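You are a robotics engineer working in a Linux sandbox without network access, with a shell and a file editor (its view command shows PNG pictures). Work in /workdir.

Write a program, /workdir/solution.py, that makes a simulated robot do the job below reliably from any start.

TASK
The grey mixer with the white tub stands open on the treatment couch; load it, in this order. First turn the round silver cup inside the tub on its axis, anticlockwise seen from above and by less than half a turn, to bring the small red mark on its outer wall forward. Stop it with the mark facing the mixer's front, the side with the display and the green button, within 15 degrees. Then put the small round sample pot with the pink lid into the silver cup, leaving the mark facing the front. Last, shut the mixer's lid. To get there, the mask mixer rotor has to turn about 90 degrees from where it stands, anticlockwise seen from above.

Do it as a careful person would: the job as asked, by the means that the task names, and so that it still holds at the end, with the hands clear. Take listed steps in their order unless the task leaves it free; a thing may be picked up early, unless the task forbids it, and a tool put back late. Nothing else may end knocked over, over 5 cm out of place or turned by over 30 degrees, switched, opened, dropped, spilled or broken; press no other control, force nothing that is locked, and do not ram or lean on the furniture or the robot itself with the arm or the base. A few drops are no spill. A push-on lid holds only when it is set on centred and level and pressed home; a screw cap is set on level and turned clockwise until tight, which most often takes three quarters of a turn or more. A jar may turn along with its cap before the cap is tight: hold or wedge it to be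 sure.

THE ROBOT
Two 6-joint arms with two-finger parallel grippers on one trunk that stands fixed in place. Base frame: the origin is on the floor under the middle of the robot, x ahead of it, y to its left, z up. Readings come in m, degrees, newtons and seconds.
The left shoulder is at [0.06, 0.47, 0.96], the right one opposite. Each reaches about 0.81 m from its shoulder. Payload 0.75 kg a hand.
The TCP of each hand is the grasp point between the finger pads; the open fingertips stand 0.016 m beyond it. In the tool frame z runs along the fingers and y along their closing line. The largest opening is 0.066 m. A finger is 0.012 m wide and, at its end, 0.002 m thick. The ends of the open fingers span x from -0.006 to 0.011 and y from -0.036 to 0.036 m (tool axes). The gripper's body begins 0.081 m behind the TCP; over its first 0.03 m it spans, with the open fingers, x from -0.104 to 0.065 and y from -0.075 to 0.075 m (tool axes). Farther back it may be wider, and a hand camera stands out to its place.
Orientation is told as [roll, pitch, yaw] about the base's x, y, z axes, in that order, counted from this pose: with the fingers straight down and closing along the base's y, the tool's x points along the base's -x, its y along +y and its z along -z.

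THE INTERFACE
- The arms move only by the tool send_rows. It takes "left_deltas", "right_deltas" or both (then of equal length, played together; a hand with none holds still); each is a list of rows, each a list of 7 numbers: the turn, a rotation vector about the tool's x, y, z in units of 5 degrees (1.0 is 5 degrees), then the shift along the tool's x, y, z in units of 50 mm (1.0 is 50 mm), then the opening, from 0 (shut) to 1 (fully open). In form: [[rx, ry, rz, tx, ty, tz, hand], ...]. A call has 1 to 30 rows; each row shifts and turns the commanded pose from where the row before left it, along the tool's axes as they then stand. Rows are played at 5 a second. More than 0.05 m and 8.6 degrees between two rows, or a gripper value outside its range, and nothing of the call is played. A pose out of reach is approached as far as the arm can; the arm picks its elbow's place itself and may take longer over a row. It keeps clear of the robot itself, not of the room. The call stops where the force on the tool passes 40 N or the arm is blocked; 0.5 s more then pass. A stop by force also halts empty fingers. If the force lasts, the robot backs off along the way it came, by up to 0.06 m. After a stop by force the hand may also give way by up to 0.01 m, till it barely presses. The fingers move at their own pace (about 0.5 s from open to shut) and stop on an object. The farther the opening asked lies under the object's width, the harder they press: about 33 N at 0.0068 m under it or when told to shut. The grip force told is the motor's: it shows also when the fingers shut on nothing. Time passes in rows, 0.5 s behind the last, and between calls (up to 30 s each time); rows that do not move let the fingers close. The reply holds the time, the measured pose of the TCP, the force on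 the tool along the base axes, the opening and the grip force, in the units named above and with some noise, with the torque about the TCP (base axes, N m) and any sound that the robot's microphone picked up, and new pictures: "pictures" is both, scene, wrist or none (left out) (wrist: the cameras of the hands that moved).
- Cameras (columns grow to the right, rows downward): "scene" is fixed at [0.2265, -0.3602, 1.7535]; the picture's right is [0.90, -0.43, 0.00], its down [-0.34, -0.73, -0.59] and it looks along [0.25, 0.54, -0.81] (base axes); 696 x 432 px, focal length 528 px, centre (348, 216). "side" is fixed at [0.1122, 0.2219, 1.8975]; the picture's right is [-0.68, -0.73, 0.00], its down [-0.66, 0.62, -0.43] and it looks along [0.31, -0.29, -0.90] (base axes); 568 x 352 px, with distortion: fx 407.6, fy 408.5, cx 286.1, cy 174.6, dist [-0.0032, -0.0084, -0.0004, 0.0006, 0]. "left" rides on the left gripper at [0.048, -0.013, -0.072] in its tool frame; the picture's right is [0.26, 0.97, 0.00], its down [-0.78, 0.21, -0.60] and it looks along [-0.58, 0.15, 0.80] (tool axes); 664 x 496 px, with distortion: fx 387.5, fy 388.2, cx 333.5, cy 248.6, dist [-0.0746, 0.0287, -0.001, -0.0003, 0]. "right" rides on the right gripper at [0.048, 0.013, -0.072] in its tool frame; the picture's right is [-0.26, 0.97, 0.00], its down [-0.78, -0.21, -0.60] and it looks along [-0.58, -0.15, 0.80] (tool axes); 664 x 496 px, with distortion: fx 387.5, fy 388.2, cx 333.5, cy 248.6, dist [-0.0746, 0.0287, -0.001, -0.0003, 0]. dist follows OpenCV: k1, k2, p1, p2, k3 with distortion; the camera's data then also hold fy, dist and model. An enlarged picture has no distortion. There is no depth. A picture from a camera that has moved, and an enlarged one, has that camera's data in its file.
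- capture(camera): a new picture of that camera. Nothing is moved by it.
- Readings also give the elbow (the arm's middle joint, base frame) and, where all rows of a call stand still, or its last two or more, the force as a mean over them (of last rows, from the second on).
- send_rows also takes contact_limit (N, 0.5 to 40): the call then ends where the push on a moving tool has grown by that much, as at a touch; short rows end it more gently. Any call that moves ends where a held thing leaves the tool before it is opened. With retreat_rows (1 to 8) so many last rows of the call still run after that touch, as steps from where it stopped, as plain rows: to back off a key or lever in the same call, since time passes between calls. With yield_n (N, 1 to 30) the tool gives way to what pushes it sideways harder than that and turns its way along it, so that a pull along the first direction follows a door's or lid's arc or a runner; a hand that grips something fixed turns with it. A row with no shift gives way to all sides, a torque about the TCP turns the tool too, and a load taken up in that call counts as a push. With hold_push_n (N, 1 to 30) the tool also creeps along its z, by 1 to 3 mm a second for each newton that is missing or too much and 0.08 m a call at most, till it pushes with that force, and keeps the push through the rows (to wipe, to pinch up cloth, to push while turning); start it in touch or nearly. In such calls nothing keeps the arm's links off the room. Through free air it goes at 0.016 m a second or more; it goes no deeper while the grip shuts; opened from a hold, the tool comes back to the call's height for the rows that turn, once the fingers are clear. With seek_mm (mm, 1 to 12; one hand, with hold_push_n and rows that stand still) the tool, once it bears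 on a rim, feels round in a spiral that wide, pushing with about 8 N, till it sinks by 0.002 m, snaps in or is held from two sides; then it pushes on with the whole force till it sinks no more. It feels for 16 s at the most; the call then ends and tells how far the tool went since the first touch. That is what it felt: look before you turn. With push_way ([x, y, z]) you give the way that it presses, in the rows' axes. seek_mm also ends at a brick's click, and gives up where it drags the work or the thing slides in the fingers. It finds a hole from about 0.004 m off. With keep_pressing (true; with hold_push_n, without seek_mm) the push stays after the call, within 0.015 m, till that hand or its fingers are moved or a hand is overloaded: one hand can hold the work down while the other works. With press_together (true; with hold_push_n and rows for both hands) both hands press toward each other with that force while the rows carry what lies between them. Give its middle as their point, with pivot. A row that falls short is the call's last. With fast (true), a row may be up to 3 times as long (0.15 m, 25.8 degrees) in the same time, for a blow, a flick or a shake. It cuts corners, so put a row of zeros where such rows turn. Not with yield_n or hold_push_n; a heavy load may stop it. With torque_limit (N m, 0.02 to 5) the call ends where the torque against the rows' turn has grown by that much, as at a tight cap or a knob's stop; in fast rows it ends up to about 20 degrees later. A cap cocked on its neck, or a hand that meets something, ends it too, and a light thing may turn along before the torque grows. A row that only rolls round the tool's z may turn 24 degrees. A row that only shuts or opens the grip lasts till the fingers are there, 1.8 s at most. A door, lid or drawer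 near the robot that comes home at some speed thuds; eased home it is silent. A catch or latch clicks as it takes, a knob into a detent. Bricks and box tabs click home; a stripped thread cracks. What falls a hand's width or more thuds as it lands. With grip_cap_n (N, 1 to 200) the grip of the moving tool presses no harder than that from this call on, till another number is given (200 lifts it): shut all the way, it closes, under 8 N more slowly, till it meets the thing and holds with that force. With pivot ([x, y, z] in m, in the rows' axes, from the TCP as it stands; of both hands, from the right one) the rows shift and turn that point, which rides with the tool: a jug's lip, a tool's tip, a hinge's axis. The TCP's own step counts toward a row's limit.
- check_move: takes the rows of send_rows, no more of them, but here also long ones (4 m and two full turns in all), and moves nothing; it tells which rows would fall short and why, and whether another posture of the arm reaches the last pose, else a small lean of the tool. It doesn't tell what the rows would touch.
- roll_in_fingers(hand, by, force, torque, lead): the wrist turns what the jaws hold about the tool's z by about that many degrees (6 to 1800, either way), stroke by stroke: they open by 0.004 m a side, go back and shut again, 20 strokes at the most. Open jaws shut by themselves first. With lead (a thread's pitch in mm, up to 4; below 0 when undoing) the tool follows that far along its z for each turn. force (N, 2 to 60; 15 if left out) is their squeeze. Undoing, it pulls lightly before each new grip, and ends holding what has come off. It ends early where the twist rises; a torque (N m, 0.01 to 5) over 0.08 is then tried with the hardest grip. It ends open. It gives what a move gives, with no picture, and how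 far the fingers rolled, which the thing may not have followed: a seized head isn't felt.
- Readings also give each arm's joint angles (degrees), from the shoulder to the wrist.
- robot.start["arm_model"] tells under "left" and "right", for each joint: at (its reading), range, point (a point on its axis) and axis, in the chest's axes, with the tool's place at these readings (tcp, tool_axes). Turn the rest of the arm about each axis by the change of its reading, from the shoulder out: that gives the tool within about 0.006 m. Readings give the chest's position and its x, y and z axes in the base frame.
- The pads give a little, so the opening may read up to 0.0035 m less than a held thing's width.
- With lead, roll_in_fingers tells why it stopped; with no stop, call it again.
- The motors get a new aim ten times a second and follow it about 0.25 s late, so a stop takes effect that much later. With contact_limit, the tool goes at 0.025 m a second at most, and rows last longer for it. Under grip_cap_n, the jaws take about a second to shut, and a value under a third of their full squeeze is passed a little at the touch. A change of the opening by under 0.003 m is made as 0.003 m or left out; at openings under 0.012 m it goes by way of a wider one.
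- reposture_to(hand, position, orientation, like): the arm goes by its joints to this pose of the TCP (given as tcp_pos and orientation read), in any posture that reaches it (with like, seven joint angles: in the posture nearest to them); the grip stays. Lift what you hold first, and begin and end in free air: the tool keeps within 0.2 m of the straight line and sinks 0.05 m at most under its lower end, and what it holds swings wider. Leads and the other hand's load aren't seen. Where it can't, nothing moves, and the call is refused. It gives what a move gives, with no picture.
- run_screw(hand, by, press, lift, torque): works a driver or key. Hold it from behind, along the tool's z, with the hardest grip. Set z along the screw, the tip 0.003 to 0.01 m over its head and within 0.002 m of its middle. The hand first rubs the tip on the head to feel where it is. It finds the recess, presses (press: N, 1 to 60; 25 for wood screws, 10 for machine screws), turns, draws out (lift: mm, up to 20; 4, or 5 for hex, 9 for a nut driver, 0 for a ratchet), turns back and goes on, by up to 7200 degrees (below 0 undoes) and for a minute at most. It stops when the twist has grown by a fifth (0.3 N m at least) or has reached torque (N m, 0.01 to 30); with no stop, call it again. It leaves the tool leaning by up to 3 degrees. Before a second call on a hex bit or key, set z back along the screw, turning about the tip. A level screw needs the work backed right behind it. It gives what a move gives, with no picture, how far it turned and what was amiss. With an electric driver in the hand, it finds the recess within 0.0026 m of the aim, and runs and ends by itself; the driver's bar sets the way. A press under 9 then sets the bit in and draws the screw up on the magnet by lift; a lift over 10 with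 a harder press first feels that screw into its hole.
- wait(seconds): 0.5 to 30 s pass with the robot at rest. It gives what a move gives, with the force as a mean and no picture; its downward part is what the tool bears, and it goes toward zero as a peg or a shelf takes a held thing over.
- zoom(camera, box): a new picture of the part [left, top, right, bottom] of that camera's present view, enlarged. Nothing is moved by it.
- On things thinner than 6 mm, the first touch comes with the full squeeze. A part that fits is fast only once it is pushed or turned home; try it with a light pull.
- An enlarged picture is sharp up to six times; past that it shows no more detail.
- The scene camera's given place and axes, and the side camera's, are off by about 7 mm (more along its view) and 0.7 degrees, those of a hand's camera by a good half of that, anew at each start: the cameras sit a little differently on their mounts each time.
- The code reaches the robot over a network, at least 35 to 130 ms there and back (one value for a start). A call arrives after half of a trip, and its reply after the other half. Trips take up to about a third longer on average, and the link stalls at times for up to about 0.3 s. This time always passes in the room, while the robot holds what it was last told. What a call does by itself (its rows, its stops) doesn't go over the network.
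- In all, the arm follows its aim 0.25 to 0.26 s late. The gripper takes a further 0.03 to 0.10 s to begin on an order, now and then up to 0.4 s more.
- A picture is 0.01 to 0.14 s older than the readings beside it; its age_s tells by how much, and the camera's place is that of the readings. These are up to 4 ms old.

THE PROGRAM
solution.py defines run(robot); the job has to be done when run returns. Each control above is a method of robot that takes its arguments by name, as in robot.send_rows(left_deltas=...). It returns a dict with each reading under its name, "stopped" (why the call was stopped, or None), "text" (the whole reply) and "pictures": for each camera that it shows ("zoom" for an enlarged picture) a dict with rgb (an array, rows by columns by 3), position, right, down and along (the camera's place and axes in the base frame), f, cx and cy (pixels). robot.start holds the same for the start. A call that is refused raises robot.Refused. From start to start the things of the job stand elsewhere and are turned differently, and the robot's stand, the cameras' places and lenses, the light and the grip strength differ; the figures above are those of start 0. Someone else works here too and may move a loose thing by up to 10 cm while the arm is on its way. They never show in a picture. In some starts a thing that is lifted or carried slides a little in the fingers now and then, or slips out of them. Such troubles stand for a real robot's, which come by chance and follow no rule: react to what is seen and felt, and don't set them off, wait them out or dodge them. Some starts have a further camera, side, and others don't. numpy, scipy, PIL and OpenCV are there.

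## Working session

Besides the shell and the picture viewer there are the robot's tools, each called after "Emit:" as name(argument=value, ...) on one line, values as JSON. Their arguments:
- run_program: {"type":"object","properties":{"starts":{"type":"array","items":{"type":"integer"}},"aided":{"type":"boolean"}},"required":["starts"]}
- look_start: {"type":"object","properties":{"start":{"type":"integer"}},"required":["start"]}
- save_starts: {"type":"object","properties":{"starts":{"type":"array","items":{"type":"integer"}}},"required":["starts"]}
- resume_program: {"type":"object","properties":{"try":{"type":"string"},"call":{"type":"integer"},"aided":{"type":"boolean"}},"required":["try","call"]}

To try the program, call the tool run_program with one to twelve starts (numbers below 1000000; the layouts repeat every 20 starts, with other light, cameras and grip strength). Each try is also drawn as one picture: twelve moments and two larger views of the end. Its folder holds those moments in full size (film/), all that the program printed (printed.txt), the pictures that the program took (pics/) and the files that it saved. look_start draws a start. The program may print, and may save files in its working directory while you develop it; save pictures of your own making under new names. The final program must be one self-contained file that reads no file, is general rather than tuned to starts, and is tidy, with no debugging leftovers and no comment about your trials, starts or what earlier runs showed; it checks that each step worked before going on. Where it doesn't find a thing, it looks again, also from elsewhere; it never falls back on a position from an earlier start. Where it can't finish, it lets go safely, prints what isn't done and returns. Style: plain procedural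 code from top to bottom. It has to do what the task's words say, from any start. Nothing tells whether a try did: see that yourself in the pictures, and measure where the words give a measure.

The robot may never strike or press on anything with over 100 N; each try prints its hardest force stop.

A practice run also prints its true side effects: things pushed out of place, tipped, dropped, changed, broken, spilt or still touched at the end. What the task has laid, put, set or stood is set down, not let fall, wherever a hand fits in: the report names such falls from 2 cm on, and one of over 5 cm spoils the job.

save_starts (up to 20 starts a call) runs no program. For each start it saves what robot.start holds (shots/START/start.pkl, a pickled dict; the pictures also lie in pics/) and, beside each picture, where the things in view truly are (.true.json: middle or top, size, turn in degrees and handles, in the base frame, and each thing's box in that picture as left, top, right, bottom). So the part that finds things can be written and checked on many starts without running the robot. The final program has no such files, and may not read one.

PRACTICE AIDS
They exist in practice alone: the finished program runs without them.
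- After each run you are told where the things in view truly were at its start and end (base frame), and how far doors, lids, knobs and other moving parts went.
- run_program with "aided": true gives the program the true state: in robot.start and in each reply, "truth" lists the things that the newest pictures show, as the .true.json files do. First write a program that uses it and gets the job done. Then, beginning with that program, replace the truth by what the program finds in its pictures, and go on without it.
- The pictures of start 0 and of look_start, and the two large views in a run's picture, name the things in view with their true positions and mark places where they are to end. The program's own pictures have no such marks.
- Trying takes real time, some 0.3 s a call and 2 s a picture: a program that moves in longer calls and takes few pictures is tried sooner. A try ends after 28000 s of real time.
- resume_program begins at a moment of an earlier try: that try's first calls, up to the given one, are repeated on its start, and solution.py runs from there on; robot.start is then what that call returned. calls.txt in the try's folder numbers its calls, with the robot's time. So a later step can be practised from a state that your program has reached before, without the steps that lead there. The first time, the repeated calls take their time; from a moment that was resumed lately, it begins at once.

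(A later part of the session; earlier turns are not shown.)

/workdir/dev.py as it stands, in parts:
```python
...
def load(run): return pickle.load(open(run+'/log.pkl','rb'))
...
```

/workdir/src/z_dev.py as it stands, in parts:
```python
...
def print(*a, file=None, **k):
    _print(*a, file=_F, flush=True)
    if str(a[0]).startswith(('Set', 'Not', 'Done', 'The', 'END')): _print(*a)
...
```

```bash
cd /workdir && cat src/d_act.py
```

```text
# ---------------------------------------------------------------- moving

def note(job, reply):
    """Keep what a reply tells about the arms."""
    for hand, arm in job.arms.items():
        if hand + "_tcp_pos" in reply:
            rotation = Rotation.from_euler("xyz", reply[hand + "_orientation"], degrees=True)
            arm.read = pose(rotation.as_matrix() @ FINGERS_DOWN, reply[hand + "_tcp_pos"])
            arm.gap = reply[hand + "_finger_gap"]


def send(job, hand, poses, **limits):
    """Move through some poses. Returns why the arm stopped early, or None.

    Friction makes each joint trail its command, so each is led by that much the way it goes.
    """
    arm = job.arms[hand]
    path = np.array([where(arm), *poses])
    joints = joints_for(arm, path)
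    aims, lead = [joints[0] + arm.lag], arm.lag
    for tool, before, after in zip(path[1:], joints, joints[1:]):
        full = FRICTION_LAG + LAG_PER_REACH * norm(tool[:2, 3] - arm.shoulder[:2])
        lead = np.clip(lead + 30 * (after - before), -full, full)
        if abs(before + lead - aims[-1]).max() > 0.5:
            aims.append(before + lead)
        aims.append(after + lead)
    aims = links_for(arm, np.array(aims))[2]
    steps = [inv(before) @ after for first, last in zip(aims, aims[1:])
             for before, after in pairwise([first, *line(first, last, 0.049, 8.5)])]
    rows = [np.r_[turn_vector(step[:3, :3]) / 5, step[:3, 3] / 0.05, arm.asked / FULL_GAP].tolist()
            for step in steps]
    for first in range(0, len(rows), 30):
        reply = job.robot.send_rows(**{hand + "_deltas": rows[first:first + 30]}, **limits)
        note(job, reply)
        if reply["stopped"]:
            arm.lag = np.zeros(6)
            return reply["stopped"]
    arm.lag = np.clip(joints[-1] + lead - joints_for(arm, where(arm)), -full, full)
    return None


def follow(job, hand, poses, **limits):
    stopped = send(job, hand, poses, **limits)
    if stopped:
        raise Setback(f"the {hand} hand was stopped: {stopped}")


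def miss(arm, goal):
    """How far the tool is from a goal, a degree counting as a millimetre."""
    error = inv(where(arm)) @ goal
    return max(norm(error[:3, 3]), norm(turn_vector(error[:3, :3])) / 1000)


def reach(job, hand, goal, step=0.02, within=0.002):
    """Go straight to a goal, then make up for what the soft joints leave of the way."""
    arm = job.arms[hand]
    for _ in range(4):
        follow(job, hand, line(where(arm), goal, step))
        if miss(arm, goal) < within:
            return
    if miss(arm, goal) > within + 0.008:
        raise Setback(f"the {hand} hand does not get to its goal")


def travel(job, hand, goal, step=0.035, within=0.004):
    arm = job.arms[hand]
    for _ in range(3):
        if miss(arm, goal) < 0.025:
            break
        route = plan_route(job, hand, goal)
        moves = inv(route[:-1]) @ route[1:]
        rows = np.r_[0, np.cumsum(np.maximum(norm(moves[:, :3, 3], axis=1) / step,
                                             norm(turn_vector(moves[:, :3, :3]), axis=1) / 7))]
        stops = np.linspace(0, rows[-1], int(rows[-1]) + 2)[1:] - 1e-9
        follow(job, hand, route[np.searchsorted(rows, stops)])
    if miss(arm, goal) > within:
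        reach(job, hand, goal, within=within)


def set_gap(job, hand, gap, force=200):
    arm = job.arms[hand]
    arm.asked = gap
    follow(job, hand, [where(arm)] * 4, grip_cap_n=force)


def holds_pot(arm):
    return arm.asked == 0 and 0.016 < arm.gap < 0.04


def rest_pose(arm):
    return links_for(arm, JOINTS_AT_REST)[2]


def park(job, hand):
    travel(job, hand, rest_pose(job.arms[hand]), within=0.03)


# ---------------------------------------------------------------- looking

def calibrate(job, hand, picture):
    """Find where a hand's camera truly sits by how it sees the fingertips."""
    arm = job.arms[hand]
    told = inv(arm.read) @ camera_pose(picture)
    fit = locate(view_of(picture, told), lambda eye: finger_outline(arm.gap), np.eye(4),
                 grid([0], *[around(0.011, 0.001)] * 3), (0.3, 0.3, 0.004, 0.004))
    if fit.share > arm.mount_share:
        arm.mount, arm.mount_share = inv(fit.pose) @ told, fit.share


def hand_view(job, hand, closer=None, hues=False):
    """What a hand's camera sees past the fingers; enlarged round a point if one is given."""
    arm = job.arms[hand]
    camera = where(arm) @ arm.mount
    if closer is None:
        picture = job.robot.capture(camera=hand)["pictures"][hand]
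        if arm.mount_share < 0.8 and arm.asked == FULL_GAP:
            calibrate(job, hand, picture)
            camera = where(arm) @ arm.mount
    else:
        whole, (x, y, depth) = job.robot.start["pictures"][hand], apply(inv(camera), closer)
        size = np.array(whole["rgb"].shape[1::-1])
        middle = np.array([whole["cx"], whole["cy"]]) + whole["f"] * np.array([x, y]) / depth
        corner = np.clip(middle - size / 6, 0, size * 2 / 3)
        box = np.r_[corner, corner + size / 3].astype(int).tolist()
        picture = job.robot.zoom(camera=hand, box=box)["pictures"]["zoom"]
    view = view_of(picture, camera, hues)
    for finger in finger_points(arm.gap):
        cover(view, apply(where(arm), finger))
    if holds_pot(arm):
        cover(view, apply(where(arm) @ shift(x=FINGERTIP[0]),
                          ring(0.008, POT_RADIUS + 0.003, POT_RADIUS + 0.003, 12)[:, 0]))
    return view


def find_mixer(job):
    """Search the whole reach for the mixer, with the hands at three places in turn."""
    guesses = [pose(turn("z", yaw), [x, y, 0])
               for x, y, yaw in grid([0.32, 0.56], [-0.39, -0.13, 0.13, 0.39], around(90, 15))]
    trials = grid([-4, 4], around(0.15, 0.01), around(0.15, 0.01), [0])
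    for inward in (None, 0, 0.28):
        if inward is None:
            pictures = [job.robot.capture(camera=name)["pictures"][name]
                        for name in job.robot.start["pictures"] if name not in HANDS]
            views = [view_of(picture, camera_pose(picture)) for picture in pictures]
        else:
            for hand, arm in job.arms.items():
                goal = shift(-0.1 * inward, -inward * np.sign(arm.shoulder[1])) @ rest_pose(arm)
                reach(job, hand, goal, within=0.02)
            views = [hand_view(job, name) for name in HANDS]
        fits = []
        for view in views:
            rough = [locate(view, lambda eye: mixer_outline(eye, job.lid), guess, trials,
                            (0.7, 20, 0.3, 0.007)) for guess in guesses]
            fits += [locate(view, lambda eye: mixer_outline(eye, job.lid), fit.pose, np.zeros((1, 4)),
                            (0.7, 20, 0.3, 0.007)) for fit in sorted(rough, key=merit)[-6:]]
        best = max(fits, key=merit)
        if best.share > 0.62 and best.count > 70:
            yaw = np.degrees(np.arctan2(best.pose[1, 0], best.pose[0, 0]))
            job.mixer = pose(turn("z", yaw), apply(best.pose, [0, 0, CUP_Z]) * [1, 1, 0])
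            job.mixer_found = True
            return
    raise Setback("the mixer is not to be seen")


def align(job, hand, near=False, lids=()):
    """Correct a hand's reading by where its camera sees the mixer.

    The lid is also tried at the given angles.
    """
    arm, view = job.arms[hand], hand_view(job, hand)
    distance = norm(view.camera[:3, 3] - apply(job.mixer, [0, 0, CUP_Z]))
    steps = around(0.02 if near else 0.06, 0.009 * distance)
    trials = grid([0] if near else around(6, 3), steps, steps, around(0.008, 0.002 if near else 0.008))
    sway = (1, 1, 0.005, 0.005) if near else (3, 3, 0.02, 0.01)
    fits = {lid: locate(view, lambda eye: mixer_outline(eye, lid), job.mixer, trials, sway,
                        8 if lids else 30) for lid in (job.lid, *lids)}
    lid = max(fits, key=lambda angle: fits[angle].share)
    fit = locate(view, lambda eye: mixer_outline(eye, lid), fits[lid].pose, np.zeros((1, 4)), sway)
    tool = job.mixer @ inv(fit.pose) @ where(arm)
    twist = tool[:3, :3] @ arm.read[:3, :3].T
    if fit.share < 0.5 or fit.count < 25 or norm(turn_vector(twist)) > 12:
        job.mixer_found = False
        raise Setback("the mixer is not where it was")
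    job.lid, arm.twist, arm.offset = lid, twist, tool[:3, 3] - arm.read[:3, 3]
    if not near and (norm(arm.offset[:2]) > 0.015 or not any(a.aligned for a in job.arms.values())):
        job.mixer[:2, 3] -= arm.offset[:2]
        arm.offset[:2] = 0
        for other in job.arms.values():
            other.aligned = False
    arm.aligned = True


def look_from(job, hand, eye, target):
    """Clear the other hand away and aim this one's camera; both points are in the mixer's frame."""
    park(job, HANDS[hand == "left"])
    job.arms[hand].asked = FULL_GAP
    travel(job, hand, plan_view(job, hand, eye, target), within=0.015)


def look_into_tub(job, hand, azimuth):
    look_from(job, hand, turn("z", azimuth) @ [0.12, 0, 1.12], [0, 0, CUP_Z])
    align(job, hand)


def take_over(job, hand):
    """Make a hand ready to work at the mixer."""
    park(job, HANDS[hand == "left"])
    if not job.arms[hand].aligned:
        look_into_tub(job, hand, 135 if hand == "left" else 200)


def nearer_first(job, point):
    return sorted(HANDS, key=lambda hand: norm(apply(job.mixer, point) - job.arms[hand].shoulder))


def find_mark(job):
    """The mark's azimuth, looked for from several sides."""
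    hand = nearer_first(job, [0, 0, CUP_Z])[0]
    for azimuth in (job.mark + 20 * np.sign(135 - job.mark), 135, 180, 90, 225, 45, 280):
        look_into_tub(job, hand, azimuth)
        mark = mark_in(hand_view(job, hand, apply(job.mixer, [0, 0, CUP_Z])), job.mixer)
        if mark is not None:
            job.mark = mark
            return mark
    raise Setback("the red mark is not to be seen")


def find_pot(job):
    """Where the pot stands on the couch, looked for all round the mixer, nearest its last place first."""
    places = [(0, 0.2), (-0.03, 0.13), (0.03, 0.3), (0, -0.2), (0.14, 0.16), (0, 0.42), (-0.03, -0.13),
              (0, -0.36), (0.14, -0.16), (0.2, 0), (-0.2, 0)]
    targets = [np.array([x, y, COUCH_Z]) for x, y in places]
    if job.pot is not None:
        last = apply(inv(job.mixer), job.pot)
        targets = [last, *sorted(targets, key=lambda target: norm(target - last))]
    for target in targets:
        hand = nearer_first(job, target)[0]
        take_over(job, hand)
        look_from(job, hand, target + [-0.06, 0.2 * target[1], 0.32], target)
        foot = pot_in(hand_view(job, hand, hues=True), apply(job.mixer, target), 0.2)
        if foot is not None and mixer_distance(apply(inv(job.mixer), foot), job.lid) > 0:
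            job.pot = foot
            return foot
    raise Setback("the pot is not to be seen")


def pot_is_in_cup(job):
    hand = nearer_first(job, [0, 0, CUP_Z])[0]
    floor = apply(job.mixer, [0, 0, CUP_FLOOR_Z])
    for azimuth in (160, 220):
        look_into_tub(job, hand, azimuth)
        foot = pot_in(hand_view(job, hand, hues=True), floor, 0.04)
        if foot is not None and norm(foot - floor) < CUP_INNER - POT_RADIUS + 0.004:
            return True
    return False


# ---------------------------------------------------------------- the three steps

def swing_cup(job, plan):
    """Spread the fingertips against the cup's inner wall and swing it round, stroke by stroke."""
    hand, arm = plan.hand, job.arms[plan.hand]
    take_over(job, hand)
    arm.asked = SLIM_GAP
    travel(job, hand, backed_off(plan.first, 0.09))
    align(job, hand, near=True)
    for _ in range(plan.count):
        reach(job, hand, backed_off(plan.first, 0.03), within=0.003)
        align(job, hand, near=True)
        reach(job, hand, plan.first, 0.01, 0.002)
        set_gap(job, hand, FULL_GAP)
        angles = np.linspace(0, plan.stroke, int(abs(plan.stroke) / 4) + 2)
        follow(job, hand, swung(job, where(arm), angles[1:]))
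        set_gap(job, hand, 0.03)
        job.mark += plan.stroke
        reach(job, hand, backed_off(swung(job, plan.first, plan.stroke), 0.03), 0.01, 0.01)
        arm.asked = SLIM_GAP
    reach(job, hand, where(arm) @ shift(z=-0.06), within=0.01)


def turn_cup(job, tolerance=MARK_TOLERANCE):
    for _ in range(5):
        rest = wrap(MARK_FRONT - ASKED_TURN - find_mark(job)) + ASKED_TURN
        if abs(rest) <= tolerance:
            return
        plan = min((plan_stroke(job, hand, rest) for hand in HANDS), key=lambda each: each.cost)
        if not np.isfinite(plan.cost):
            raise Setback("no hand reaches into the cup")
        swing_cup(job, plan)
    raise Setback("the mark does not come to the front")


def take_pot(job, plan):
    """Pick the pot up, looking at it twice on the way. Returns whether it is in the fingers."""
    hand, arm = plan.hand, job.arms[plan.hand]
    take_over(job, hand)
    arm.asked = PICK_GAP
    travel(job, hand, backed_off(plan.take, 0.09))
    grasp, planned = plan.take, job.pot
    for height in (0.03, 0):
        seen = pot_in(hand_view(job, hand, hues=True), job.pot, 0.04)
        if seen is None:
            return False
        job.pot, grasp = seen, shift(*(seen - planned)) @ plan.take
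        if norm(seen - planned) > 0.02 and clearance(job, hand, grasp[None], PICK_GAP)[0] < 0.01:
            return False
        reach(job, hand, backed_off(grasp, height), 0.012, 0.002)
    set_gap(job, hand, 0, GRIP_FORCE)
    arm.taken_at = grasp
    job.pot_carried = holds_pot(arm)
    follow(job, hand, line(where(arm), backed_off(grasp, 0.03), 0.012))
    reach(job, hand, backed_off(grasp, 0.09), 0.012, 0.01)
    return holds_pot(arm)


def set_down(job, hand, put):
    """Lower the pot onto the couch or into the cup, and let go of it."""
    arm, into_cup = job.arms[hand], norm(put[:2, 3] - job.mixer[:2, 3]) < CUP_INNER
    travel(job, hand, backed_off(put, 0.11), 0.025)
    for height in (0.06, 0.03):
        if not holds_pot(arm):
            raise Setback("the pot has slipped out of the fingers")
        if into_cup:
            align(job, hand, near=True)
        reach(job, hand, backed_off(put, height), 0.012, 0.004)
    reach(job, hand, put, 0.005, 0.0025)
    set_gap(job, hand, arm.gap + (0.008 if into_cup else 0.02))
    arm.taken_at = None
    if not into_cup:
        job.pot, job.pot_carried = np.r_[put[:2, 3], COUCH_Z], False
    reach(job, hand, backed_off(put, 0.03), 0.006, 0.01)
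    reach(job, hand, backed_off(put, 0.11), 0.015, 0.01)


def load_pot(job):
    for _ in range(8):
        if job.pot_carried and pot_is_in_cup(job):
            turn_cup(job, 2 * MARK_TOLERANCE)
            return
        plan = plan_carry(job, find_pot(job))
        job.pot_carried = False
        if take_pot(job, plan):
            set_down(job, plan.hand, plan.put)
    raise Setback("the pot does not get into the cup")


def shut_lid(job):
    for _ in range(3):
        costs = {hand: plan_push(job, hand)[0] for hand in HANDS}
        hand = min(costs, key=costs.get)
        if not np.isfinite(costs[hand]):
            raise Setback("no hand reaches behind the lid")
        take_over(job, hand)
        arm, path = job.arms[hand], plan_push(job, hand)[1]
        arm.asked = 0
        travel(job, hand, path[0])
        reach(job, hand, path[1], within=0.004)
        steps = np.interp(np.arange(len(path)), [len(path) - 4, len(path) - 2], [0.006, 0.0013])
        if not send(job, hand, [each for k in range(1, len(path) - 1)
                                for each in line(path[k], path[k + 1], steps[k], 3)]):
            send(job, hand, line(where(arm), shift(z=-0.012) @ path[-1], 0.003), contact_limit=LID_PRESS)
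        job.lid = 0
        reach(job, hand, backed_off(where(arm), 0.07), within=0.015)
        look_from(job, hand, [-0.15, 0.2 if hand == "left" else -0.2, 1.08], [-0.02, 0, TUB_Z])
        align(job, hand, lids=(2, 4, 7, 10, 15, 20, 30, 40, 50, 60, 70, 80, 85, 90))
        if job.lid <= 2:
            return
    raise Setback("the lid does not stay shut")


# ---------------------------------------------------------------- the job

def clear_hands(job):
    """Put back what is held, back out of the mixer and take both hands to their rest."""
    for hand, arm in job.arms.items():
        try:
            if arm.taken_at is not None and holds_pot(arm):
                reach(job, hand, where(arm) @ shift(z=-max(0, 0.93 - arm.read[2, 3])), within=0.02)
                set_down(job, hand, arm.taken_at)
            arm.taken_at, arm.aligned = None, False
            if arm.read[2, 3] < 0.91:
                set_gap(job, hand, min(arm.asked, SLIM_GAP) or SLIM_GAP)
                send(job, hand, line(where(arm), backed_off(where(arm), 0.08), 0.015))
            park(job, hand)
        except (Setback, job.robot.Refused) as trouble:
            print(f"The {hand} hand could not be cleared: {trouble}")


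def run(robot):
    job = SimpleNamespace(robot=robot, arms={}, mixer=None, mixer_found=False, lid=85,
                          mark=MARK_FRONT - ASKED_TURN, pot=None, pot_carried=False)
    for hand in HANDS:
        shoulder = np.add(robot.start["chest position"], robot.start["arm_model"][hand]["point"][1])
        job.arms[hand] = SimpleNamespace(shoulder=shoulder, twist=np.eye(3), offset=np.zeros(3),
                                         lag=np.zeros(6), aligned=False, mount_share=-1, asked=FULL_GAP, taken_at=None)
    note(job, robot.start)
    for hand in HANDS:
        calibrate(job, hand, robot.start["pictures"][hand])

    steps = [("turn the cup's mark to the front", turn_cup),
             ("put the sample pot into the cup", load_pot),
             ("shut the lid", shut_lid)]
    setbacks = 0
    while steps and setbacks < 6:
        try:
            if not job.mixer_found:
                find_mixer(job)
            steps[0][1](job)
            steps = steps[1:]
        except (Setback, robot.Refused) as trouble:
            print(f"Setback ({steps[0][0]}): {trouble}")
            setbacks += 1
            if job.mixer is not None:
                clear_hands(job)
    if job.mixer is not None:
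        clear_hands(job)
    print("Not done: " + "; ".join(name for name, _ in steps) if steps else "Done.")
```

```bash
cd /workdir && cat src/b_see.py; cat src/z_dev.py; cat build.sh; cat show.sh
```

```text
# ---------------------------------------------------------------- outlines of things
# An outline is a list of short pieces, each given by two points, as seen from a given eye.

def pieces(points):
    return np.stack([points, points + 0.001 * unit(np.gradient(points, axis=0))], 1)


def straight(start, end, count):
    return pieces(np.linspace(start, end, 2 * count + 1)[1::2])


def ring(z, half, radius, count):
    """A level square with round corners, anticlockwise. It is a circle if half equals radius."""
    angles = np.radians(np.repeat([0, 90, 180, 270], 16) + np.tile(np.linspace(0, 90, 16), 4))
    corners = np.repeat([[1, 1], [-1, 1], [-1, -1], [1, -1]], 16, 0) * (half - radius)
    path = corners + radius * np.c_[np.cos(angles), np.sin(angles)]
    path = np.r_[path, path[:1]]
    way = np.r_[0, np.cumsum(norm(np.diff(path, axis=0), axis=1))]
    stops = (np.arange(count)[:, None] + 0.5) * way[-1] / count + [0, 0.001]
    return np.stack([np.interp(stops, way, path[:, 0]), np.interp(stops, way, path[:, 1]),
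                     np.full(stops.shape, z)], -1)


def facing(edges, eye):
    """Which pieces of a ring turn their outer side to the eye."""
    outward = np.cross(edges[:, 1] - edges[:, 0], [0, 0, 1])
    return (outward * (eye - edges[:, 0])).sum(1) > 0


def near_side(edges, eye):
    return edges[facing(edges, eye)]


def far_side(edges, eye):
    return edges[~facing(edges, eye)]


def sight_crossing(points, eye, z):
    """Where the lines of sight to some points pass a given height."""
    return points + (eye - points) * ((z - points[:, 2]) / (eye[2] - points[:, 2]))[:, None]


def seen_in_tub(points, eye):
    x, y, _ = sight_crossing(points, eye, TUB_Z).T
    return (square_distance(x, y, *TUB_INNER) < -0.002) | (eye[2] < TUB_Z)


def mixer_outline(eye, lid):
    outer, inner = ring(TUB_Z - 0.0012, *TUB_OUTER, 64), ring(TUB_Z, *TUB_INNER, 56)
    cup = np.r_[ring(CUP_Z, CUP_OUTER, CUP_OUTER, 40), ring(CUP_Z, CUP_INNER, CUP_INNER, 40)]
    foot = near_side(ring(0.747, *TUB_OUTER, 40), eye)
    parts = [far_side(outer, eye), foot[foot[:, 0, 0] > -0.06]]
    if lid > 20:
        parts += [near_side(inner, eye), cup[seen_in_tub(cup[:, 0], eye)]]
    if eye[0] < -0.1 or abs(eye[1]) > 0.3:
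        for side in (-CONSOLE_HALF, CONSOLE_HALF):
            if eye[0] < -0.1 or side * eye[1] > 0:
                parts += [straight([-0.085, side, CONSOLE_Z], [-0.113, side, CONSOLE_Z], 3),
                          straight([-0.113, side, CONSOLE_Z], [-0.134, side, 0.758], 4)]
    if eye[0] < -0.1:
        corners = np.array([[-0.1273, 0, 0.7747], [-0.1273, 0.0634, 0.7747],
                            [-0.1172, 0.0634, 0.7997], [-0.1172, 0, 0.7997]])
        parts += [straight(corners[k - 1], corners[k], 3 + 3 * (k % 2)) for k in range(4)]
        parts.append(straight([-0.134, -0.07, 0.758], [-0.134, 0.07, 0.758], 10))
    body = np.concatenate(parts)

    middle = lid_frame(lid) @ shift(x=0.079 - LID_LENGTH)
    eye, points = apply(inv(middle), eye), apply(inv(middle), body[:, 0])
    x, y, _ = sight_crossing(points, eye, 0).T
    hidden = (points[:, 2] * eye[2] < 0) & (square_distance(x, y, 0.079, 0.03) < 0.004)
    near, far = (LID_OVER, LID_UNDER) if eye[2] < 0 else (LID_UNDER, LID_OVER)
    rim = np.r_[near_side(ring(near, 0.079, 0.03, 56), eye), far_side(ring(far, 0.079, 0.03, 56), eye)]
    return np.r_[body[~hidden], apply(middle, rim)]


def pot_outline(eye):
    """The silhouette of the pink lid, with the pot standing at the origin."""
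    top, seam = (ring(z, POT_RADIUS, POT_RADIUS, 48) for z in (POT_HEIGHT, POT_SEAM))
    return np.r_[far_side(top, eye), near_side(seam, eye)]


def finger_outline(gap):
    """The ends of both fingers, in the tool frame."""
    outer, inner = np.array([0.0084, 0.0028, 0.016]), np.array([-0.0013, 0.0002, 0.016])
    up_outer, up_inner = np.array([0.203, 0.426, -1]), np.array([-0.356, 0.096, -1])
    finger = np.r_[straight(inner + [0.001, 0, 0], inner + [0.0087, 0, 0], 6),
                   straight(outer + 0.001 * up_outer, outer + 0.022 * up_outer, 12),
                   straight(inner + 0.002 * up_inner, inner + 0.030 * up_inner, 12)] + [0, gap / 2, 0]
    return np.r_[finger, finger * [1, -1, 1]]


# ---------------------------------------------------------------- finding outlines in pictures

def blur(image, sigma):
    return cv2.GaussianBlur(image, (0, 0), sigma)


def camera_pose(picture):
    axes = np.c_[picture["right"], picture["down"], picture["along"]]
    return pose(Rotation.from_matrix(axes).as_matrix(), picture["position"])


def view_of(picture, camera, hues=False):
    """A picture without distortion, with the strength of its edges in twelve directions.

    With hues, light and shade are taken out and only the colours are left.
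    """
    rgb, f, centre = picture["rgb"], picture["f"], np.array([picture["cx"], picture["cy"]])
    if "dist" in picture:
        lens, ideal = (np.array([[f, 0, centre[0]], [0, fy, centre[1]], [0, 0, 1]])
                       for fy in (picture["fy"], f))
        rgb = cv2.undistort(rgb, lens, np.array(picture["dist"]), None, ideal)
    tone = blur(np.sqrt(rgb.astype(np.float32) / 255), 0.8)
    if hues:
        tone = 1.5 * blur(tone / (tone.mean(2, keepdims=True) + 0.05), 0.8)
    slope = (cv2.Sobel(tone, cv2.CV_32F, 1, 0) + 1j * cv2.Sobel(tone, cv2.CV_32F, 0, 1)) / 4
    tensor = (slope ** 2).sum(2)
    tensor = blur(tensor.real.copy(), 1.2) + 1j * blur(tensor.imag.copy(), 1.2)
    strengths = [np.sqrt(np.maximum(0, (tensor * np.exp(-1j * np.pi * k / 6)).real)) for k in range(12)]
    maps = np.array([blur(cv2.dilate(each / (each + FAINT_EDGE), np.ones((3, 3))), 1.5)
                     for each in strengths], np.float32)
    free = np.pad(np.ones(np.array(rgb.shape[:2]) - 8, np.uint8), 4)
    return SimpleNamespace(tone=tone, maps=maps - maps.mean(0), free=free, f=f, centre=centre,
                           camera=camera)


def project(view, points):
    """The pixels of points given in the camera's frame. Points behind it fall far outside."""
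    return view.centre + view.f * points[..., :2] / np.maximum(points[..., 2:], 1e-6)


def pixels_of(view, points):
    return project(view, apply(inv(view.camera), points))


def cells_of(view, pixels):
    height, width = view.free.shape
    cells = np.clip(pixels + 0.5, 0, [width - 1, height - 1]).astype(int)
    return cells[..., 1], cells[..., 0]


def tones_at(view, pixels):
    x, y = np.moveaxis(np.clip(pixels, -9, 9999).astype(np.float32), -1, 0)
    return cv2.remap(view.tone, x.copy(), y.copy(), cv2.INTER_LINEAR, borderMode=cv2.BORDER_REPLICATE)


def cover(view, points):
    """Leave out the part of a view that a thing, given by points on it, stands in front of."""
    points = apply(inv(view.camera), points)
    hull = cv2.convexHull(project(view, points[points[:, 2] > 0.01]).astype(np.int32))
    cv2.fillConvexPoly(view.free, hull, 0)
    cv2.polylines(view.free, [hull], True, 0, 10)


def traced(view, edges, poses):
    """The pixels of an outline at each of its poses, and the direction across it there."""
    starts, ends = (project(view, apply(inv(view.camera) @ poses, edges[:, k])) for k in (0, 1))
    return starts, (ends - starts)[..., ::-1] * [-1, 1]


def edge_offsets(view, pixels, across, reach):
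    """How far across each piece the picture's nearest edge lies, and how clear that edge is."""
    steps = np.arange(-reach - 1, reach + 2)
    probes = pixels[:, None] + across[:, None] * steps[:, None]
    along = across[:, None, ::-1] * [-2, 2]
    tones = sum(tones_at(view, probes + k * along) for k in (-1, 0, 1)) / 3
    slopes = norm(tones[:, 2:] - tones[:, :-2], axis=2)
    before, here, after = slopes[:, :-2], slopes[:, 1:-1], slopes[:, 2:]
    peaks = (here >= before) & (here > after)
    merit = peaks * np.minimum(here, 4 * FAINT_EDGE) * np.exp(-(steps[2:-2] / reach) ** 2 * 1.4)
    best = np.arange(len(pixels)), merit.argmax(1)
    fine = (before - after)[best] / np.minimum(before - 2 * here + after, -1e-9)[best] / 2
    clearness = peaks[best] * np.minimum(here[best] / (2 * FAINT_EDGE), 1)
    return steps[2:-2][best[1]] + np.clip(fine, -0.5, 0.5), clearness


def locate(view, outline, guess, trials, sway, starts=1):
    """Fit an outline to a view, starting from the best few of some trial changes to a guessed pose.

    A trial is a turn about z and a shift. Sway tells how far off the guess may be: in tilt, in
    turn, sideways and in height. The fit holds the pose, the number of pieces that lie on an edge,
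    and their share of the pieces in sight.
    """
    edges = outline(apply(inv(guess), view.camera[:3, 3]))
    pivot = edges.mean((0, 1))
    sway = np.array(sway)[[0, 0, 1, 2, 2, 3]]

    def poses(changes):
        return guess @ placed(turn_matrix(changes[..., :3]), pivot, pivot + changes[..., 3:])

    def refined(change):
        for reach in (9, 7, 5, 4, 3, 3, 3):
            pixels, across = traced(view, edges, poses(change + 1e-4 * np.eye(7, 6, -1) * sway))
            across, in_sight = unit(across[0] + 1e-12), view.free[cells_of(view, pixels[0])]
            offsets, clearness = edge_offsets(view, pixels[0], across, reach)
            slopes = ((pixels[1:] - pixels[0]) * across).sum(2) / 1e-4
            step = np.zeros(6)
            for _ in range(8):
                misses = offsets - step @ slopes
                weighted = slopes * in_sight * clearness ** 2 / (1 + (5 * misses / reach) ** 2)
                step = np.linalg.solve(weighted @ slopes.T + np.eye(6),
                                       weighted @ offsets - change / sway)
            change = change + step * sway
        count = (in_sight * clearness * np.exp(-(misses / 1.2) ** 2)).sum()
        return SimpleNamespace(pose=poses(change), count=count, share=count / max(in_sight.sum(), 1))

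    trials = np.pad(trials, ((0, 0), (2, 0)))
    scores = []
    for batch in np.array_split(trials, len(trials) // 1000 + 1):
        pixels, across = traced(view, edges[::1 + len(edges) // 130], poses(batch))
        ways = np.rint(np.arctan2(across[..., 1], across[..., 0]) * 12 / np.pi).astype(int) % 12
        cells = cells_of(view, pixels)
        scores += list((view.maps[(ways, *cells)] * view.free[cells]).sum(1))
    return max(map(refined, trials[np.argsort(scores)[-starts:]]), key=merit)


def merit(fit):
    return fit.count * fit.share


def has_pink_lid(view, fit):
    """Whether a fit lies on an evenly pink disc that stands out from what is round it."""
    spokes = turn("z", np.arange(0, 360, 15))[..., 0]
    rings = spokes * np.array([0.005, 0.011, 0.022])[:, None, None] + [0, 0, POT_HEIGHT]
    pixels = pixels_of(view, apply(fit.pose, rings))
    red, green, _ = np.moveaxis(np.log(tones_at(view, pixels) + 0.01), -1, 0)
    in_sight = view.free[cells_of(view, pixels)] > 0
    lid, beside = (red - green)[:2][in_sight[:2]], (red - green)[2]
    return (len(lid) > 20 and lid.std() < 0.02 and lid.mean() > 0.12
            and np.median(abs(beside - lid.mean())) > 0.04)


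def pot_in(view, middle, reach):
    """The best match of the pot within reach of a point on the surface it stands on, or None."""
    fits = []
    for x, y in grid(*[around(reach - 0.04, 0.08)] * 2):
        guess = shift(*(middle + [x, y, 0]))
        if (abs(pixels_of(view, guess[:3, 3]) - view.centre) < 1.3 * view.centre).all():
            steps = around(0.04, 3 * norm(view.camera[:3, 3] - guess[:3, 3]) / view.f)
            fits.append(locate(view, pot_outline, guess, grid([0], steps, steps, around(0.006, 0.006)),
                               (0.01, 0.01, 0.2, 0.005)))
    fits = [fit for fit in fits if fit.share > 0.55 and fit.count > 18 and has_pink_lid(view, fit)]
    return max(fits, key=merit).pose[:3, 3] if fits else None


def mark_in(view, mixer):
    """The azimuth of the red mark in the mixer's frame, or None."""
    eye, azimuths = apply(inv(mixer), view.camera[:3, 3]), np.arange(360)
    spokes = turn("z", azimuths)[..., 0]
    points = spokes[:, None] * (MARK_RADIUS + around(0.002, 0.0005))[:, None] + [0, 0, MARK_Z]
    pixels = pixels_of(view, apply(mixer, points))
    red, green, blue = np.moveaxis(tones_at(view, pixels) ** 2, -1, 0)
    redness = np.sort((red - np.maximum(green, blue)) / (red + 0.05), 1)[:, -4:].mean(1)
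    outermost = points[:, -1]
    in_sight = (seen_in_tub(outermost, eye) & (view.free[cells_of(view, pixels[:, -1])] > 0)
                & (norm(sight_crossing(outermost, eye, CUP_Z)[:, :2], axis=1) > CUP_OUTER + 0.002))
    if in_sight.sum() < 30:
        return None
    excess = np.where(in_sight, redness - np.median(redness[in_sight]), 0)
    smooth = np.mean([np.roll(excess, k) for k in range(-4, 5)], 0)
    nearby = smooth.argmax() + np.arange(-16, 17)
    if smooth.max() < 0.15 or not in_sight[nearby[6:-6] % 360].all():
        return None
    return nearby[excess[nearby % 360] > smooth.max() / 2].mean() % 360


# ---- dev harness
import pickle as _pk, time as _tm, traceback as _tb
_F = open('full.txt', 'w'); _print = print
def print(*a, file=None, **k):
    _print(*a, file=_F, flush=True)
    if str(a[0]).startswith(('Set', 'Not', 'Done', 'The', 'END')): _print(*a)
_LOG = []; _ST = dict(truth={}, n=0, t=0, job=None)
def _tr(name):
    return _ST['truth'].get(name, {})
class _Robot:
    def __init__(s, r):
        s.r = r; s.start = r.start; s.Refused = r.Refused; s._see(r.start)
    def _see(s, rep):
        for t in rep.get('truth', []) or []: _ST['truth'][t['name']] = t
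        _ST['t'] = rep.get('time', _ST['t'])
    def __getattr__(s, name):
        def call(**kw):
            _ST['n'] += 1
            rep = getattr(s.r, name)(**kw); s._see(rep)
            if name == 'send_rows':
                h = 'left' if 'left_deltas' in kw else 'right'
                extra = [l for l in rep['text'].split('\n') if not l.startswith(('left', 'right', 'time', 'chest', 'truth', 'stopped')) and l.strip()]
                print('      #%d t%.1f %s n%d' % (_ST['n'], _ST['t'], h[0], len(kw[h + '_deltas'])), rep[h + '_tcp_pos'], 'F', rep[h + '_force'], 'g', rep[h + '_finger_gap'], rep[h + '_grasp_force'], 'q', [int(q) for q in rep[h + '_joint angles']], 'R', _tr('mask mixer rotor').get('now'), 'L', _tr('mask mixer lid').get('now'), 'P', _tr('sample pot of cream').get('centre'), (rep['stopped'] or '')[:150], ' '.join(extra)[:200])
            return rep
        return call
def _draw(view, outline, P):
    im = (255 * np.clip(view_of(view.rgb8, view.camera).tone[..., ::-1], 0, 1) ** 1.5).astype(np.uint8).copy() if view.tone.mean() > 1 else (255 * view.tone[..., ::-1] ** 1.5).astype(np.uint8).copy()
    px, _ = traced(view, outline(apply(inv(P), view.camera[:3, 3])), P)
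    for u, f in zip(px, view.free[cells_of(view, px)]):
        if abs(u).max() < 3000: cv2.circle(im, tuple(np.int32(u * 8)), 8, (0, 255, 0) if f else (255, 0, 0), -1, cv2.LINE_AA, 3)
    return im
def _save(tag, im): cv2.imwrite('o%03d_%s.jpg' % (_ST['n'], tag), im, [cv2.IMWRITE_JPEG_QUALITY, 88])
def _keep(tag, view, **kw):
    _LOG.append(dict(tag=tag, n=_ST['n'], rgb=view.rgb8, free=view.free.copy(), f=view.f, centre=view.centre, camera=view.camera.copy(), truth=dict(_ST['truth']), **kw))
def _wrap(name, after=None, before=None):
    f = globals()[name]
    def g(*a, **k):
        if before: before(*a, **k)
        r = f(*a, **k)
        if after: after(r, *a, **k)
        return r
    globals()[name] = g
def _vo(r, picture, camera, hues=False):
    r.rgb8 = {k: v for k, v in picture.items()}
_wrap('view_of', _vo)
def _lo(r, view, outline, guess, trials, sway, starts=1):
    _ST['fit'] = (r, view, outline, view.camera.copy()); _ST.setdefault('fits', []).append(r)
_wrap('locate', _lo)
def _r(v, k=1): return np.round(np.asarray(v) * 1000, k).tolist()
def _fm(r, job):
    _ST['job'] = job; t = _tr('mask mixer rotor').get('pivot')
    print('MIXER', np.round(job.mixer[:2, 3], 3), 'yaw %.1f' % turn_vector(job.mixer[:3, :3])[2], t, ['%.2f' % a.mount_share for a in job.arms.values()])
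_wrap('find_mixer', _fm)
_align = align
def align(job, hand, near=False, lids=()):
    arm = job.arms[hand]; before = where(arm); M = job.mixer.copy(); lid = job.lid
    try:
        return _align(job, hand, near, lids)
    finally:
        fit, view, outline, cam = _ST['fit']; c = view.camera; view.camera = cam
        _save('align', _draw(view, outline, fit.pose)); _keep('align', view, mixer=M, near=near, lid=lid, fit=fit.pose); view.camera = c
        print('   align #%d' % _ST['n'], hand, 'near' if near else 'far', 'n%.0f s%.2f' % (fit.count, fit.share), 'off', _r(arm.offset), 'tw', np.round(turn_vector(arm.twist), 1).tolist(), 'jump', _r(where(arm)[:3, 3] - before[:3, 3]), 'lid', job.lid, 'M', np.round(job.mixer[:2, 3], 4).tolist(), _tr('mask mixer rotor').get('pivot'), _tr('mask mixer lid').get('now'))
def _mk(r, view, mixer):
    now = _tr('mask mixer rotor').get('now')
    print('MARK #%d' % _ST['n'], r, 'true', None if now is None else now - 90)
    im = _draw(view, lambda e: ring(MARK_Z, MARK_RADIUS, MARK_RADIUS, 36), mixer)
    if r is not None: cv2.circle(im, tuple(np.int32(pixels_of(view, apply(mixer, turn('z', r) @ [MARK_RADIUS + .008, 0, MARK_Z])))), 4, (0, 255, 255), -1)
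    _save('mark', im); _keep('mark', view, mixer=mixer.copy(), result=r)
_wrap('mark_in', _mk)
def _pb(*a): _ST['fits'] = []
def _pi(r, view, middle, reach):
    fits = sorted(_ST['fits'], key=merit)[::-1]; t = _tr('sample pot of cream')
    print('POT #%d' % _ST['n'], None if r is None else np.round(r, 4).tolist(), t.get('centre'), t.get('tilt'), ['%.0f/%.2f%s' % (f.count, f.share, 'p' * int(has_pink_lid(view, f))) for f in fits[:4]])
    _save('pot', _draw(view, pot_outline, shift(*r) if r is not None else fits[0].pose if fits else shift(*middle))); _keep('pot', view, middle=middle, reach=reach, result=r, mixer=_ST['job'].mixer.copy())
_wrap('pot_in', _pi, _pb)
def _desc(job, h, P, gap):
    L = inv(job.mixer) @ P; q = joints_for(job.arms[h], P)
    return 'lean%3.0f@%4.0f hd%4.0f cl%3.0f b%3.0f r%4.0f z%.3f' % (np.degrees(np.arccos(np.clip(-L[2, 2], -1, 1))), np.degrees(np.arctan2(-L[1, 2], -L[0, 2])) % 360, np.degrees(np.arctan2(-L[1, 0], -L[0, 0])) % 360, 1000 * clearance(job, h, P[None], gap)[0], q[2], q[5], P[2, 3])
_wrap('swing_cup', None, lambda job, p: print('SWING', p.hand, '%.1f' % p.cost, p.count, '%.1f' % p.stroke, _desc(job, p.hand, p.first, .06)))
_wrap('plan_carry', lambda p, job, foot: print('CARRY', p.hand, '%.1f' % p.cost, _desc(job, p.hand, p.take, PICK_GAP), '->', _desc(job, p.hand, p.put, SLIM_GAP), p.spot))
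def _re(r, job, hand, goal, *a, **k):
    if miss(job.arms[hand], goal) > .007: print('     reach miss', _r(where(job.arms[hand])[:3, 3] - goal[:3, 3]), '%.1f' % (1000 * miss(job.arms[hand], goal)))
_wrap('reach', _re)
_wrap('clear_hands', None, lambda job: _tb.print_exc(limit=-4, file=_F) if __import__('sys').exc_info()[0] else None)
_wrap('shut_lid', None, lambda job: print('LID'))
_run = run
def run(robot):
    t = _tm.process_time()
    try:
        _run(_Robot(robot))
    finally:
        print('END t=%.0f calls=%d cpu=%.0f' % (_ST['t'], _ST['n'], _tm.process_time() - t))
        _pk.dump(_LOG, open('log.pkl', 'wb'))
#!/bin/bash
cd /workdir
cat src/a_geo.py src/b_see.py src/c_plan.py src/d_act.py > solution.py
[ "$1" = final ] || cat src/z_dev.py >> solution.py
python -c "import ast;ast.parse(open('solution.py').read())" && wc -l solution.py
#!/bin/bash
# usage: show.sh run  -> digest
for d in "$@"; do echo "== $d"; grep -v '^      #' runs/$d/full.txt | awk '/^   align/{split($0,a," s0\\."); if (substr(a[2],1,2)+0<56 && a[2]!="") print; next} /^(Traceback|  File|    [a-z~^]|     *[~^]|<run_path>)/{next} {print}' | cut -c1-170; grep -h 'stopped in\|heard' runs/$d/full.txt | grep '^      #' | cut -c7-260; done
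```

```bash
cd /workdir && cat tplan.py t_5.py ed.py; ls; ls runs; ./show.sh 010_start5 | head -60
```

```text
import pickle,json,glob,time,sys
exec(open('src/a_geo.py').read()+open('src/c_plan.py').read())
def mk(i):
    s=pickle.load(open(f'shots/{i}/start.pkl','rb'));T={}
    for f in glob.glob(f'shots/{i}/pics/*.true.json'):
        for t in json.load(open(f))['things']: T[t['name']]=t
    c=T['mask mixer rotor']['pivot']
    job=SimpleNamespace(mixer=pose(turn('z',T['mask mixer rotor cup']['yaw']-90),[c[0],c[1],0]),lid=85,arms={})
    for h in HANDS:
        aim=pose(Rotation.from_euler('xyz',s[h+'_orientation'],degrees=True).as_matrix()@FINGERS_DOWN,s[h+'_tcp_pos']);p=s['pictures'][h]
        job.arms[h]=SimpleNamespace(shoulder=np.array([.06,.47 if h=='left' else -.47,.96]),read=aim,twist=np.eye(3),offset=np.zeros(3),mount=inv(aim)@pose(np.c_[p['right'],p['down'],p['along']],p['position']))
    foot=np.array(T['sample pot of cream']['centre']);foot[2]=COUCH_Z
    return s,job,foot
def desc(job,h,P,gap):
    L=inv(job.mixer)@P;q=joints_for(job.arms[h],P)
    return 'lean%3.0f@%4.0f hd%4.0f cl%3.0f b%3.0f r%4.0f z%.3f'%(np.degrees(np.arccos(np.clip(-L[2,2],-1,1))),np.degrees(np.arctan2(-L[1,2],-L[0,2]))%360,np.degrees(np.arctan2(-L[1,0],-L[0,0]))%360,1000*clearance(job,h,P[None],gap)[0],q[2],q[5],P[2,3])
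if __name__=='__main__':
  for i in map(int,sys.argv[1:]):
    s,job,foot=mk(i);t=time.time()
    if i==0:
        for h in HANDS: q=joints_for(job.arms[h],job.arms[h].read);print(np.round(q,1),s[h+'_joint angles'],abs(links_for(job.arms[h],q)[2]-job.arms[h].read).max())
    st={h:plan_stroke(job,h,95) for h in HANDS};h=min(st,key=lambda h:st[h].cost)
    pu={g:plan_push(job,g) for g in HANDS};g=min(pu,key=lambda h:pu[h][0])
    print(i,'turn',h[0],'%.1f'%st[h].cost,st[h].count,desc(job,h,st[h].first,.06),'| lid',g[0],[round(float(pu[k][0]),1) for k in HANDS],desc(job,g,pu[g][1][2],None)[:30])
    for k in range(3):
        p=plan_carry(job,foot)
        print('     ',p.hand[0],'%.1f'%p.cost,desc(job,p.hand,p.take,PICK_GAP)[:-7],'->',desc(job,p.hand,p.put,SLIM_GAP),None if p.spot is None else np.round(apply(inv(job.mixer),p.spot)[:2],3),'%.1fs'%(time.time()-t))
        if p.spot is None: break
        foot=p.spot
from tplan import *
np.set_printoptions(precision=0,suppress=True,linewidth=170)
for i in (5,):
    s,job,foot=mk(i)
    for d in (0,.008,.016,.024):
        job.arms['left'].offset=np.array([-.64,.77,0])*d
        c,P=cup_holds(job,'left');print(d,c[8:14],desc(job,'left',P[c.argmin()],.04))
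import re
def sub(path,old,new,n=1):
    path='src/'+path
    s=open(path).read(); assert s.count(old)==n,(path,old,s.count(old)); open(path,'w').write(s.replace(old,new))
def subdef(path,name,new):
    path='src/'+path
    s=open(path).read(); m=re.search(r'^def %s\(.*?(?=^def |^# ---|^[A-Z_]+ = |\Z)'%name,s,re.S|re.M); assert m,name
    tail=s[m.end():]
    open(path,'w').write(s[:m.start()]+(new.strip('\n')+('\n\n\n' if tail else '\n') if new.strip() else '')+tail)
ba.py
base.py
build.sh
crop.py
dev.py
e1.py
e2.py
e3.py
e4.py
ed.py
fing.py
fit0.py
mont.py
pics
rl.py
runs
shots
show.py
show.sh
solution.py
src
src_v007
stand.py
start0
summ.py
t2.py
t3.py
t4.py
t5.py
t6.py
t_5.py
t_fr.py
t_lid.py
t_near.py
t_pot.py
t_pot2.py
t_pot3.py
t_pot4.py
t_uv.py
tplan.py
tsee.py
v
002_start0
003_start10
004_start14
004_start2
005_start2
006_start2
007_start0
007_start1
007_start10
007_start9
008_start0
008_start14
008_start9
009_start0
009_start1
009_start10
009_start5
009_start9
010_start11
010_start13
010_start19
010_start3
010_start4
010_start5
010_start6
010_start7
== 010_start5
MIXER [ 0.484 -0.054] yaw -0.7 [0.49, -0.05, 0.8] ['0.97', '0.98']
MARK #5 91.0 true 90.0
SWING right 5.5 4 22.2 lean 12@ 184 hd 158 cl  8 b 39 r-107 z0.843
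     reach miss [-4.3, 1.2, -5.5] 7.1
     reach miss [-1.5, -0.1, -8.2] 8.4
MARK #55 182.0 true 183.3
POT #62 [0.4714, 0.0829, 0.7353] [0.475, 0.09, 0.749] 0 ['40/0.83p', '23/0.47', '21/0.45', '21/0.44']
Setback (put the sample pot into the cup): no way to carry the pot from where it lies
POT #68 [0.4762, 0.09, 0.735] [0.475, 0.09, 0.749] 0 ['42/0.88p', '23/0.49', '21/0.43', '13/0.60']
Setback (put the sample pot into the cup): no way to carry the pot from where it lies
POT #74 [0.4753, 0.0897, 0.7369] [0.475, 0.09, 0.749] 0 ['44/0.91p', '26/0.55', '20/0.43', '18/0.37']
Setback (put the sample pot into the cup): no way to carry the pot from where it lies
POT #80 [0.4757, 0.0897, 0.7357] [0.475, 0.09, 0.749] 0 ['43/0.89p', '25/0.52', '22/0.45', '20/0.42']
Setback (put the sample pot into the cup): no way to carry the pot from where it lies
POT #86 [0.4762, 0.0892, 0.7344] [0.475, 0.09, 0.749] 0 ['44/0.92p', '28/0.59', '22/0.47', '19/0.54']
Setback (put the sample pot into the cup): no way to carry the pot from where it lies
POT #92 [0.4761, 0.0891, 0.735] [0.475, 0.09, 0.749] 0 ['40/0.84p', '24/0.50', '19/0.39', '18/0.37']
Setback (put the sample pot into the cup): no way to carry the pot from where it lies
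Not done: put the sample pot into the cup; shut the lid
END t=189 calls=93 cpu=34
```

```bash
cd /workdir && python - <<'E'
import json,glob
for n in range(20):
    f=sorted(glob.glob(f'shots/{n}/pics/*scene.true.json'))
    d=json.load(open(f[0]))
    items=d if isinstance(d,list) else d.get('things',d)
    if n==5: print(json.dumps(items)[:3000])
    out=[]
    for t in items:
        if t['name'] in('mask mixer rotor',): out.append(('rot',t.get('pivot')))
        if t['name'].startswith('sample pot'): out.append(('pot',t.get('centre')))
    print(n,out,[t['name'] for t in items if not t['name'].startswith(('mask','sample'))])
E
```

```text
0 [('rot', [0.44, -0.1, 0.8]), ('pot', [0.486, 0.178, 0.749])] []
1 [('rot', [0.453, 0.028, 0.8]), ('pot', [0.375, 0.126, 0.749])] []
2 [('rot', [0.39, -0.15, 0.8]), ('pot', [0.387, 0.066, 0.749])] []
3 [('rot', [0.44, -0.15, 0.8]), ('pot', [0.356, 0.058, 0.749])] []
4 [('rot', [0.44, -0.15, 0.8]), ('pot', [0.459, 0.116, 0.749])] []
[{"name": "mask mixer rotor", "centre": [0.49, -0.05, 0.813], "moves": "turns", "axis": [0.0, 0.0, 1.0], "pivot": [0.49, -0.05, 0.8], "now": 180.0, "shut_open": [0.0, 360.0], "box": [245, 278, 270, 306]}, {"name": "sample pot of cream", "centre": [0.475, 0.09, 0.749], "size": [0.031, 0.031, 0.019], "yaw": 26.0, "tilt": 0, "foot_top_z": [0.74, 0.759], "box": [295, 333, 308, 349]}, {"name": "mask mixer rotor cup", "top": [0.49, -0.05, 0.802], "size": [0.072, 0.072], "yaw": 90.0}, {"name": "mask mixer lid", "centre": [0.568, -0.05, 0.98], "handles": [[0.596, -0.05, 1.036]], "moves": "turns", "axis": [0.0, 1.0, 0.0], "pivot": [0.573, -0.05, 0.895], "now": 85.0, "shut_open": [0.0, 100.0], "box": [191, 226, 247, 309]}, {"name": "mask mixer start button", "centre": [0.364, -0.098, 0.785], "handles": [[0.361,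 -0.098, 0.787]], "moves": "slides", "axis": [0.91, 0.0, -0.41], "now": -0.0, "shut_open": [0.0, 0.003]}]
5 [('rot', [0.49, -0.05, 0.8]), ('pot', [0.475, 0.09, 0.749])] []
6 [('rot', [0.44, -0.1, 0.8]), ('pot', [0.412, 0.104, 0.749])] []
7 [('rot', [0.39, -0.15, 0.8]), ('pot', [0.409, 0.12, 0.749])] []
8 [('rot', [0.44, -0.1, 0.8]), ('pot', [0.469, 0.127, 0.749])] []
9 [('rot', [0.523, -0.042, 0.8]), ('pot', [0.424, 0.057, 0.749])] []
10 [('rot', [0.347, 0.276, 0.8]), ('pot', [0.267, 0.376, 0.749])] []
11 [('rot', [0.44, -0.1, 0.8]), ('pot', [0.372, 0.014, 0.749])] []
12 [('rot', [0.49, -0.05, 0.8]), ('pot', [0.56, 0.211, 0.749])] []
13 [('rot', [0.44, -0.05, 0.8]), ('pot', [0.523, 0.227, 0.749])] []
14 [('rot', [0.49, -0.15, 0.8]), ('pot', [0.48, 0.13, 0.749])] []
15 [('rot', [0.44, -0.1, 0.8]), ('pot', [0.498, 0.156, 0.749])] []
16 [('rot', [0.44, -0.1, 0.8]), ('pot', [0.497, 0.047, 0.749])] []
17 [('rot', [0.44, -0.05, 0.8]), ('pot', [0.416, 0.128, 0.749])] []
18 [('rot', [0.44, -0.05, 0.8]), ('pot', [0.505, 0.114, 0.749])] []
19 [('rot', [0.39, -0.15, 0.8]), ('pot', [0.303, 0.002, 0.749])] []
```

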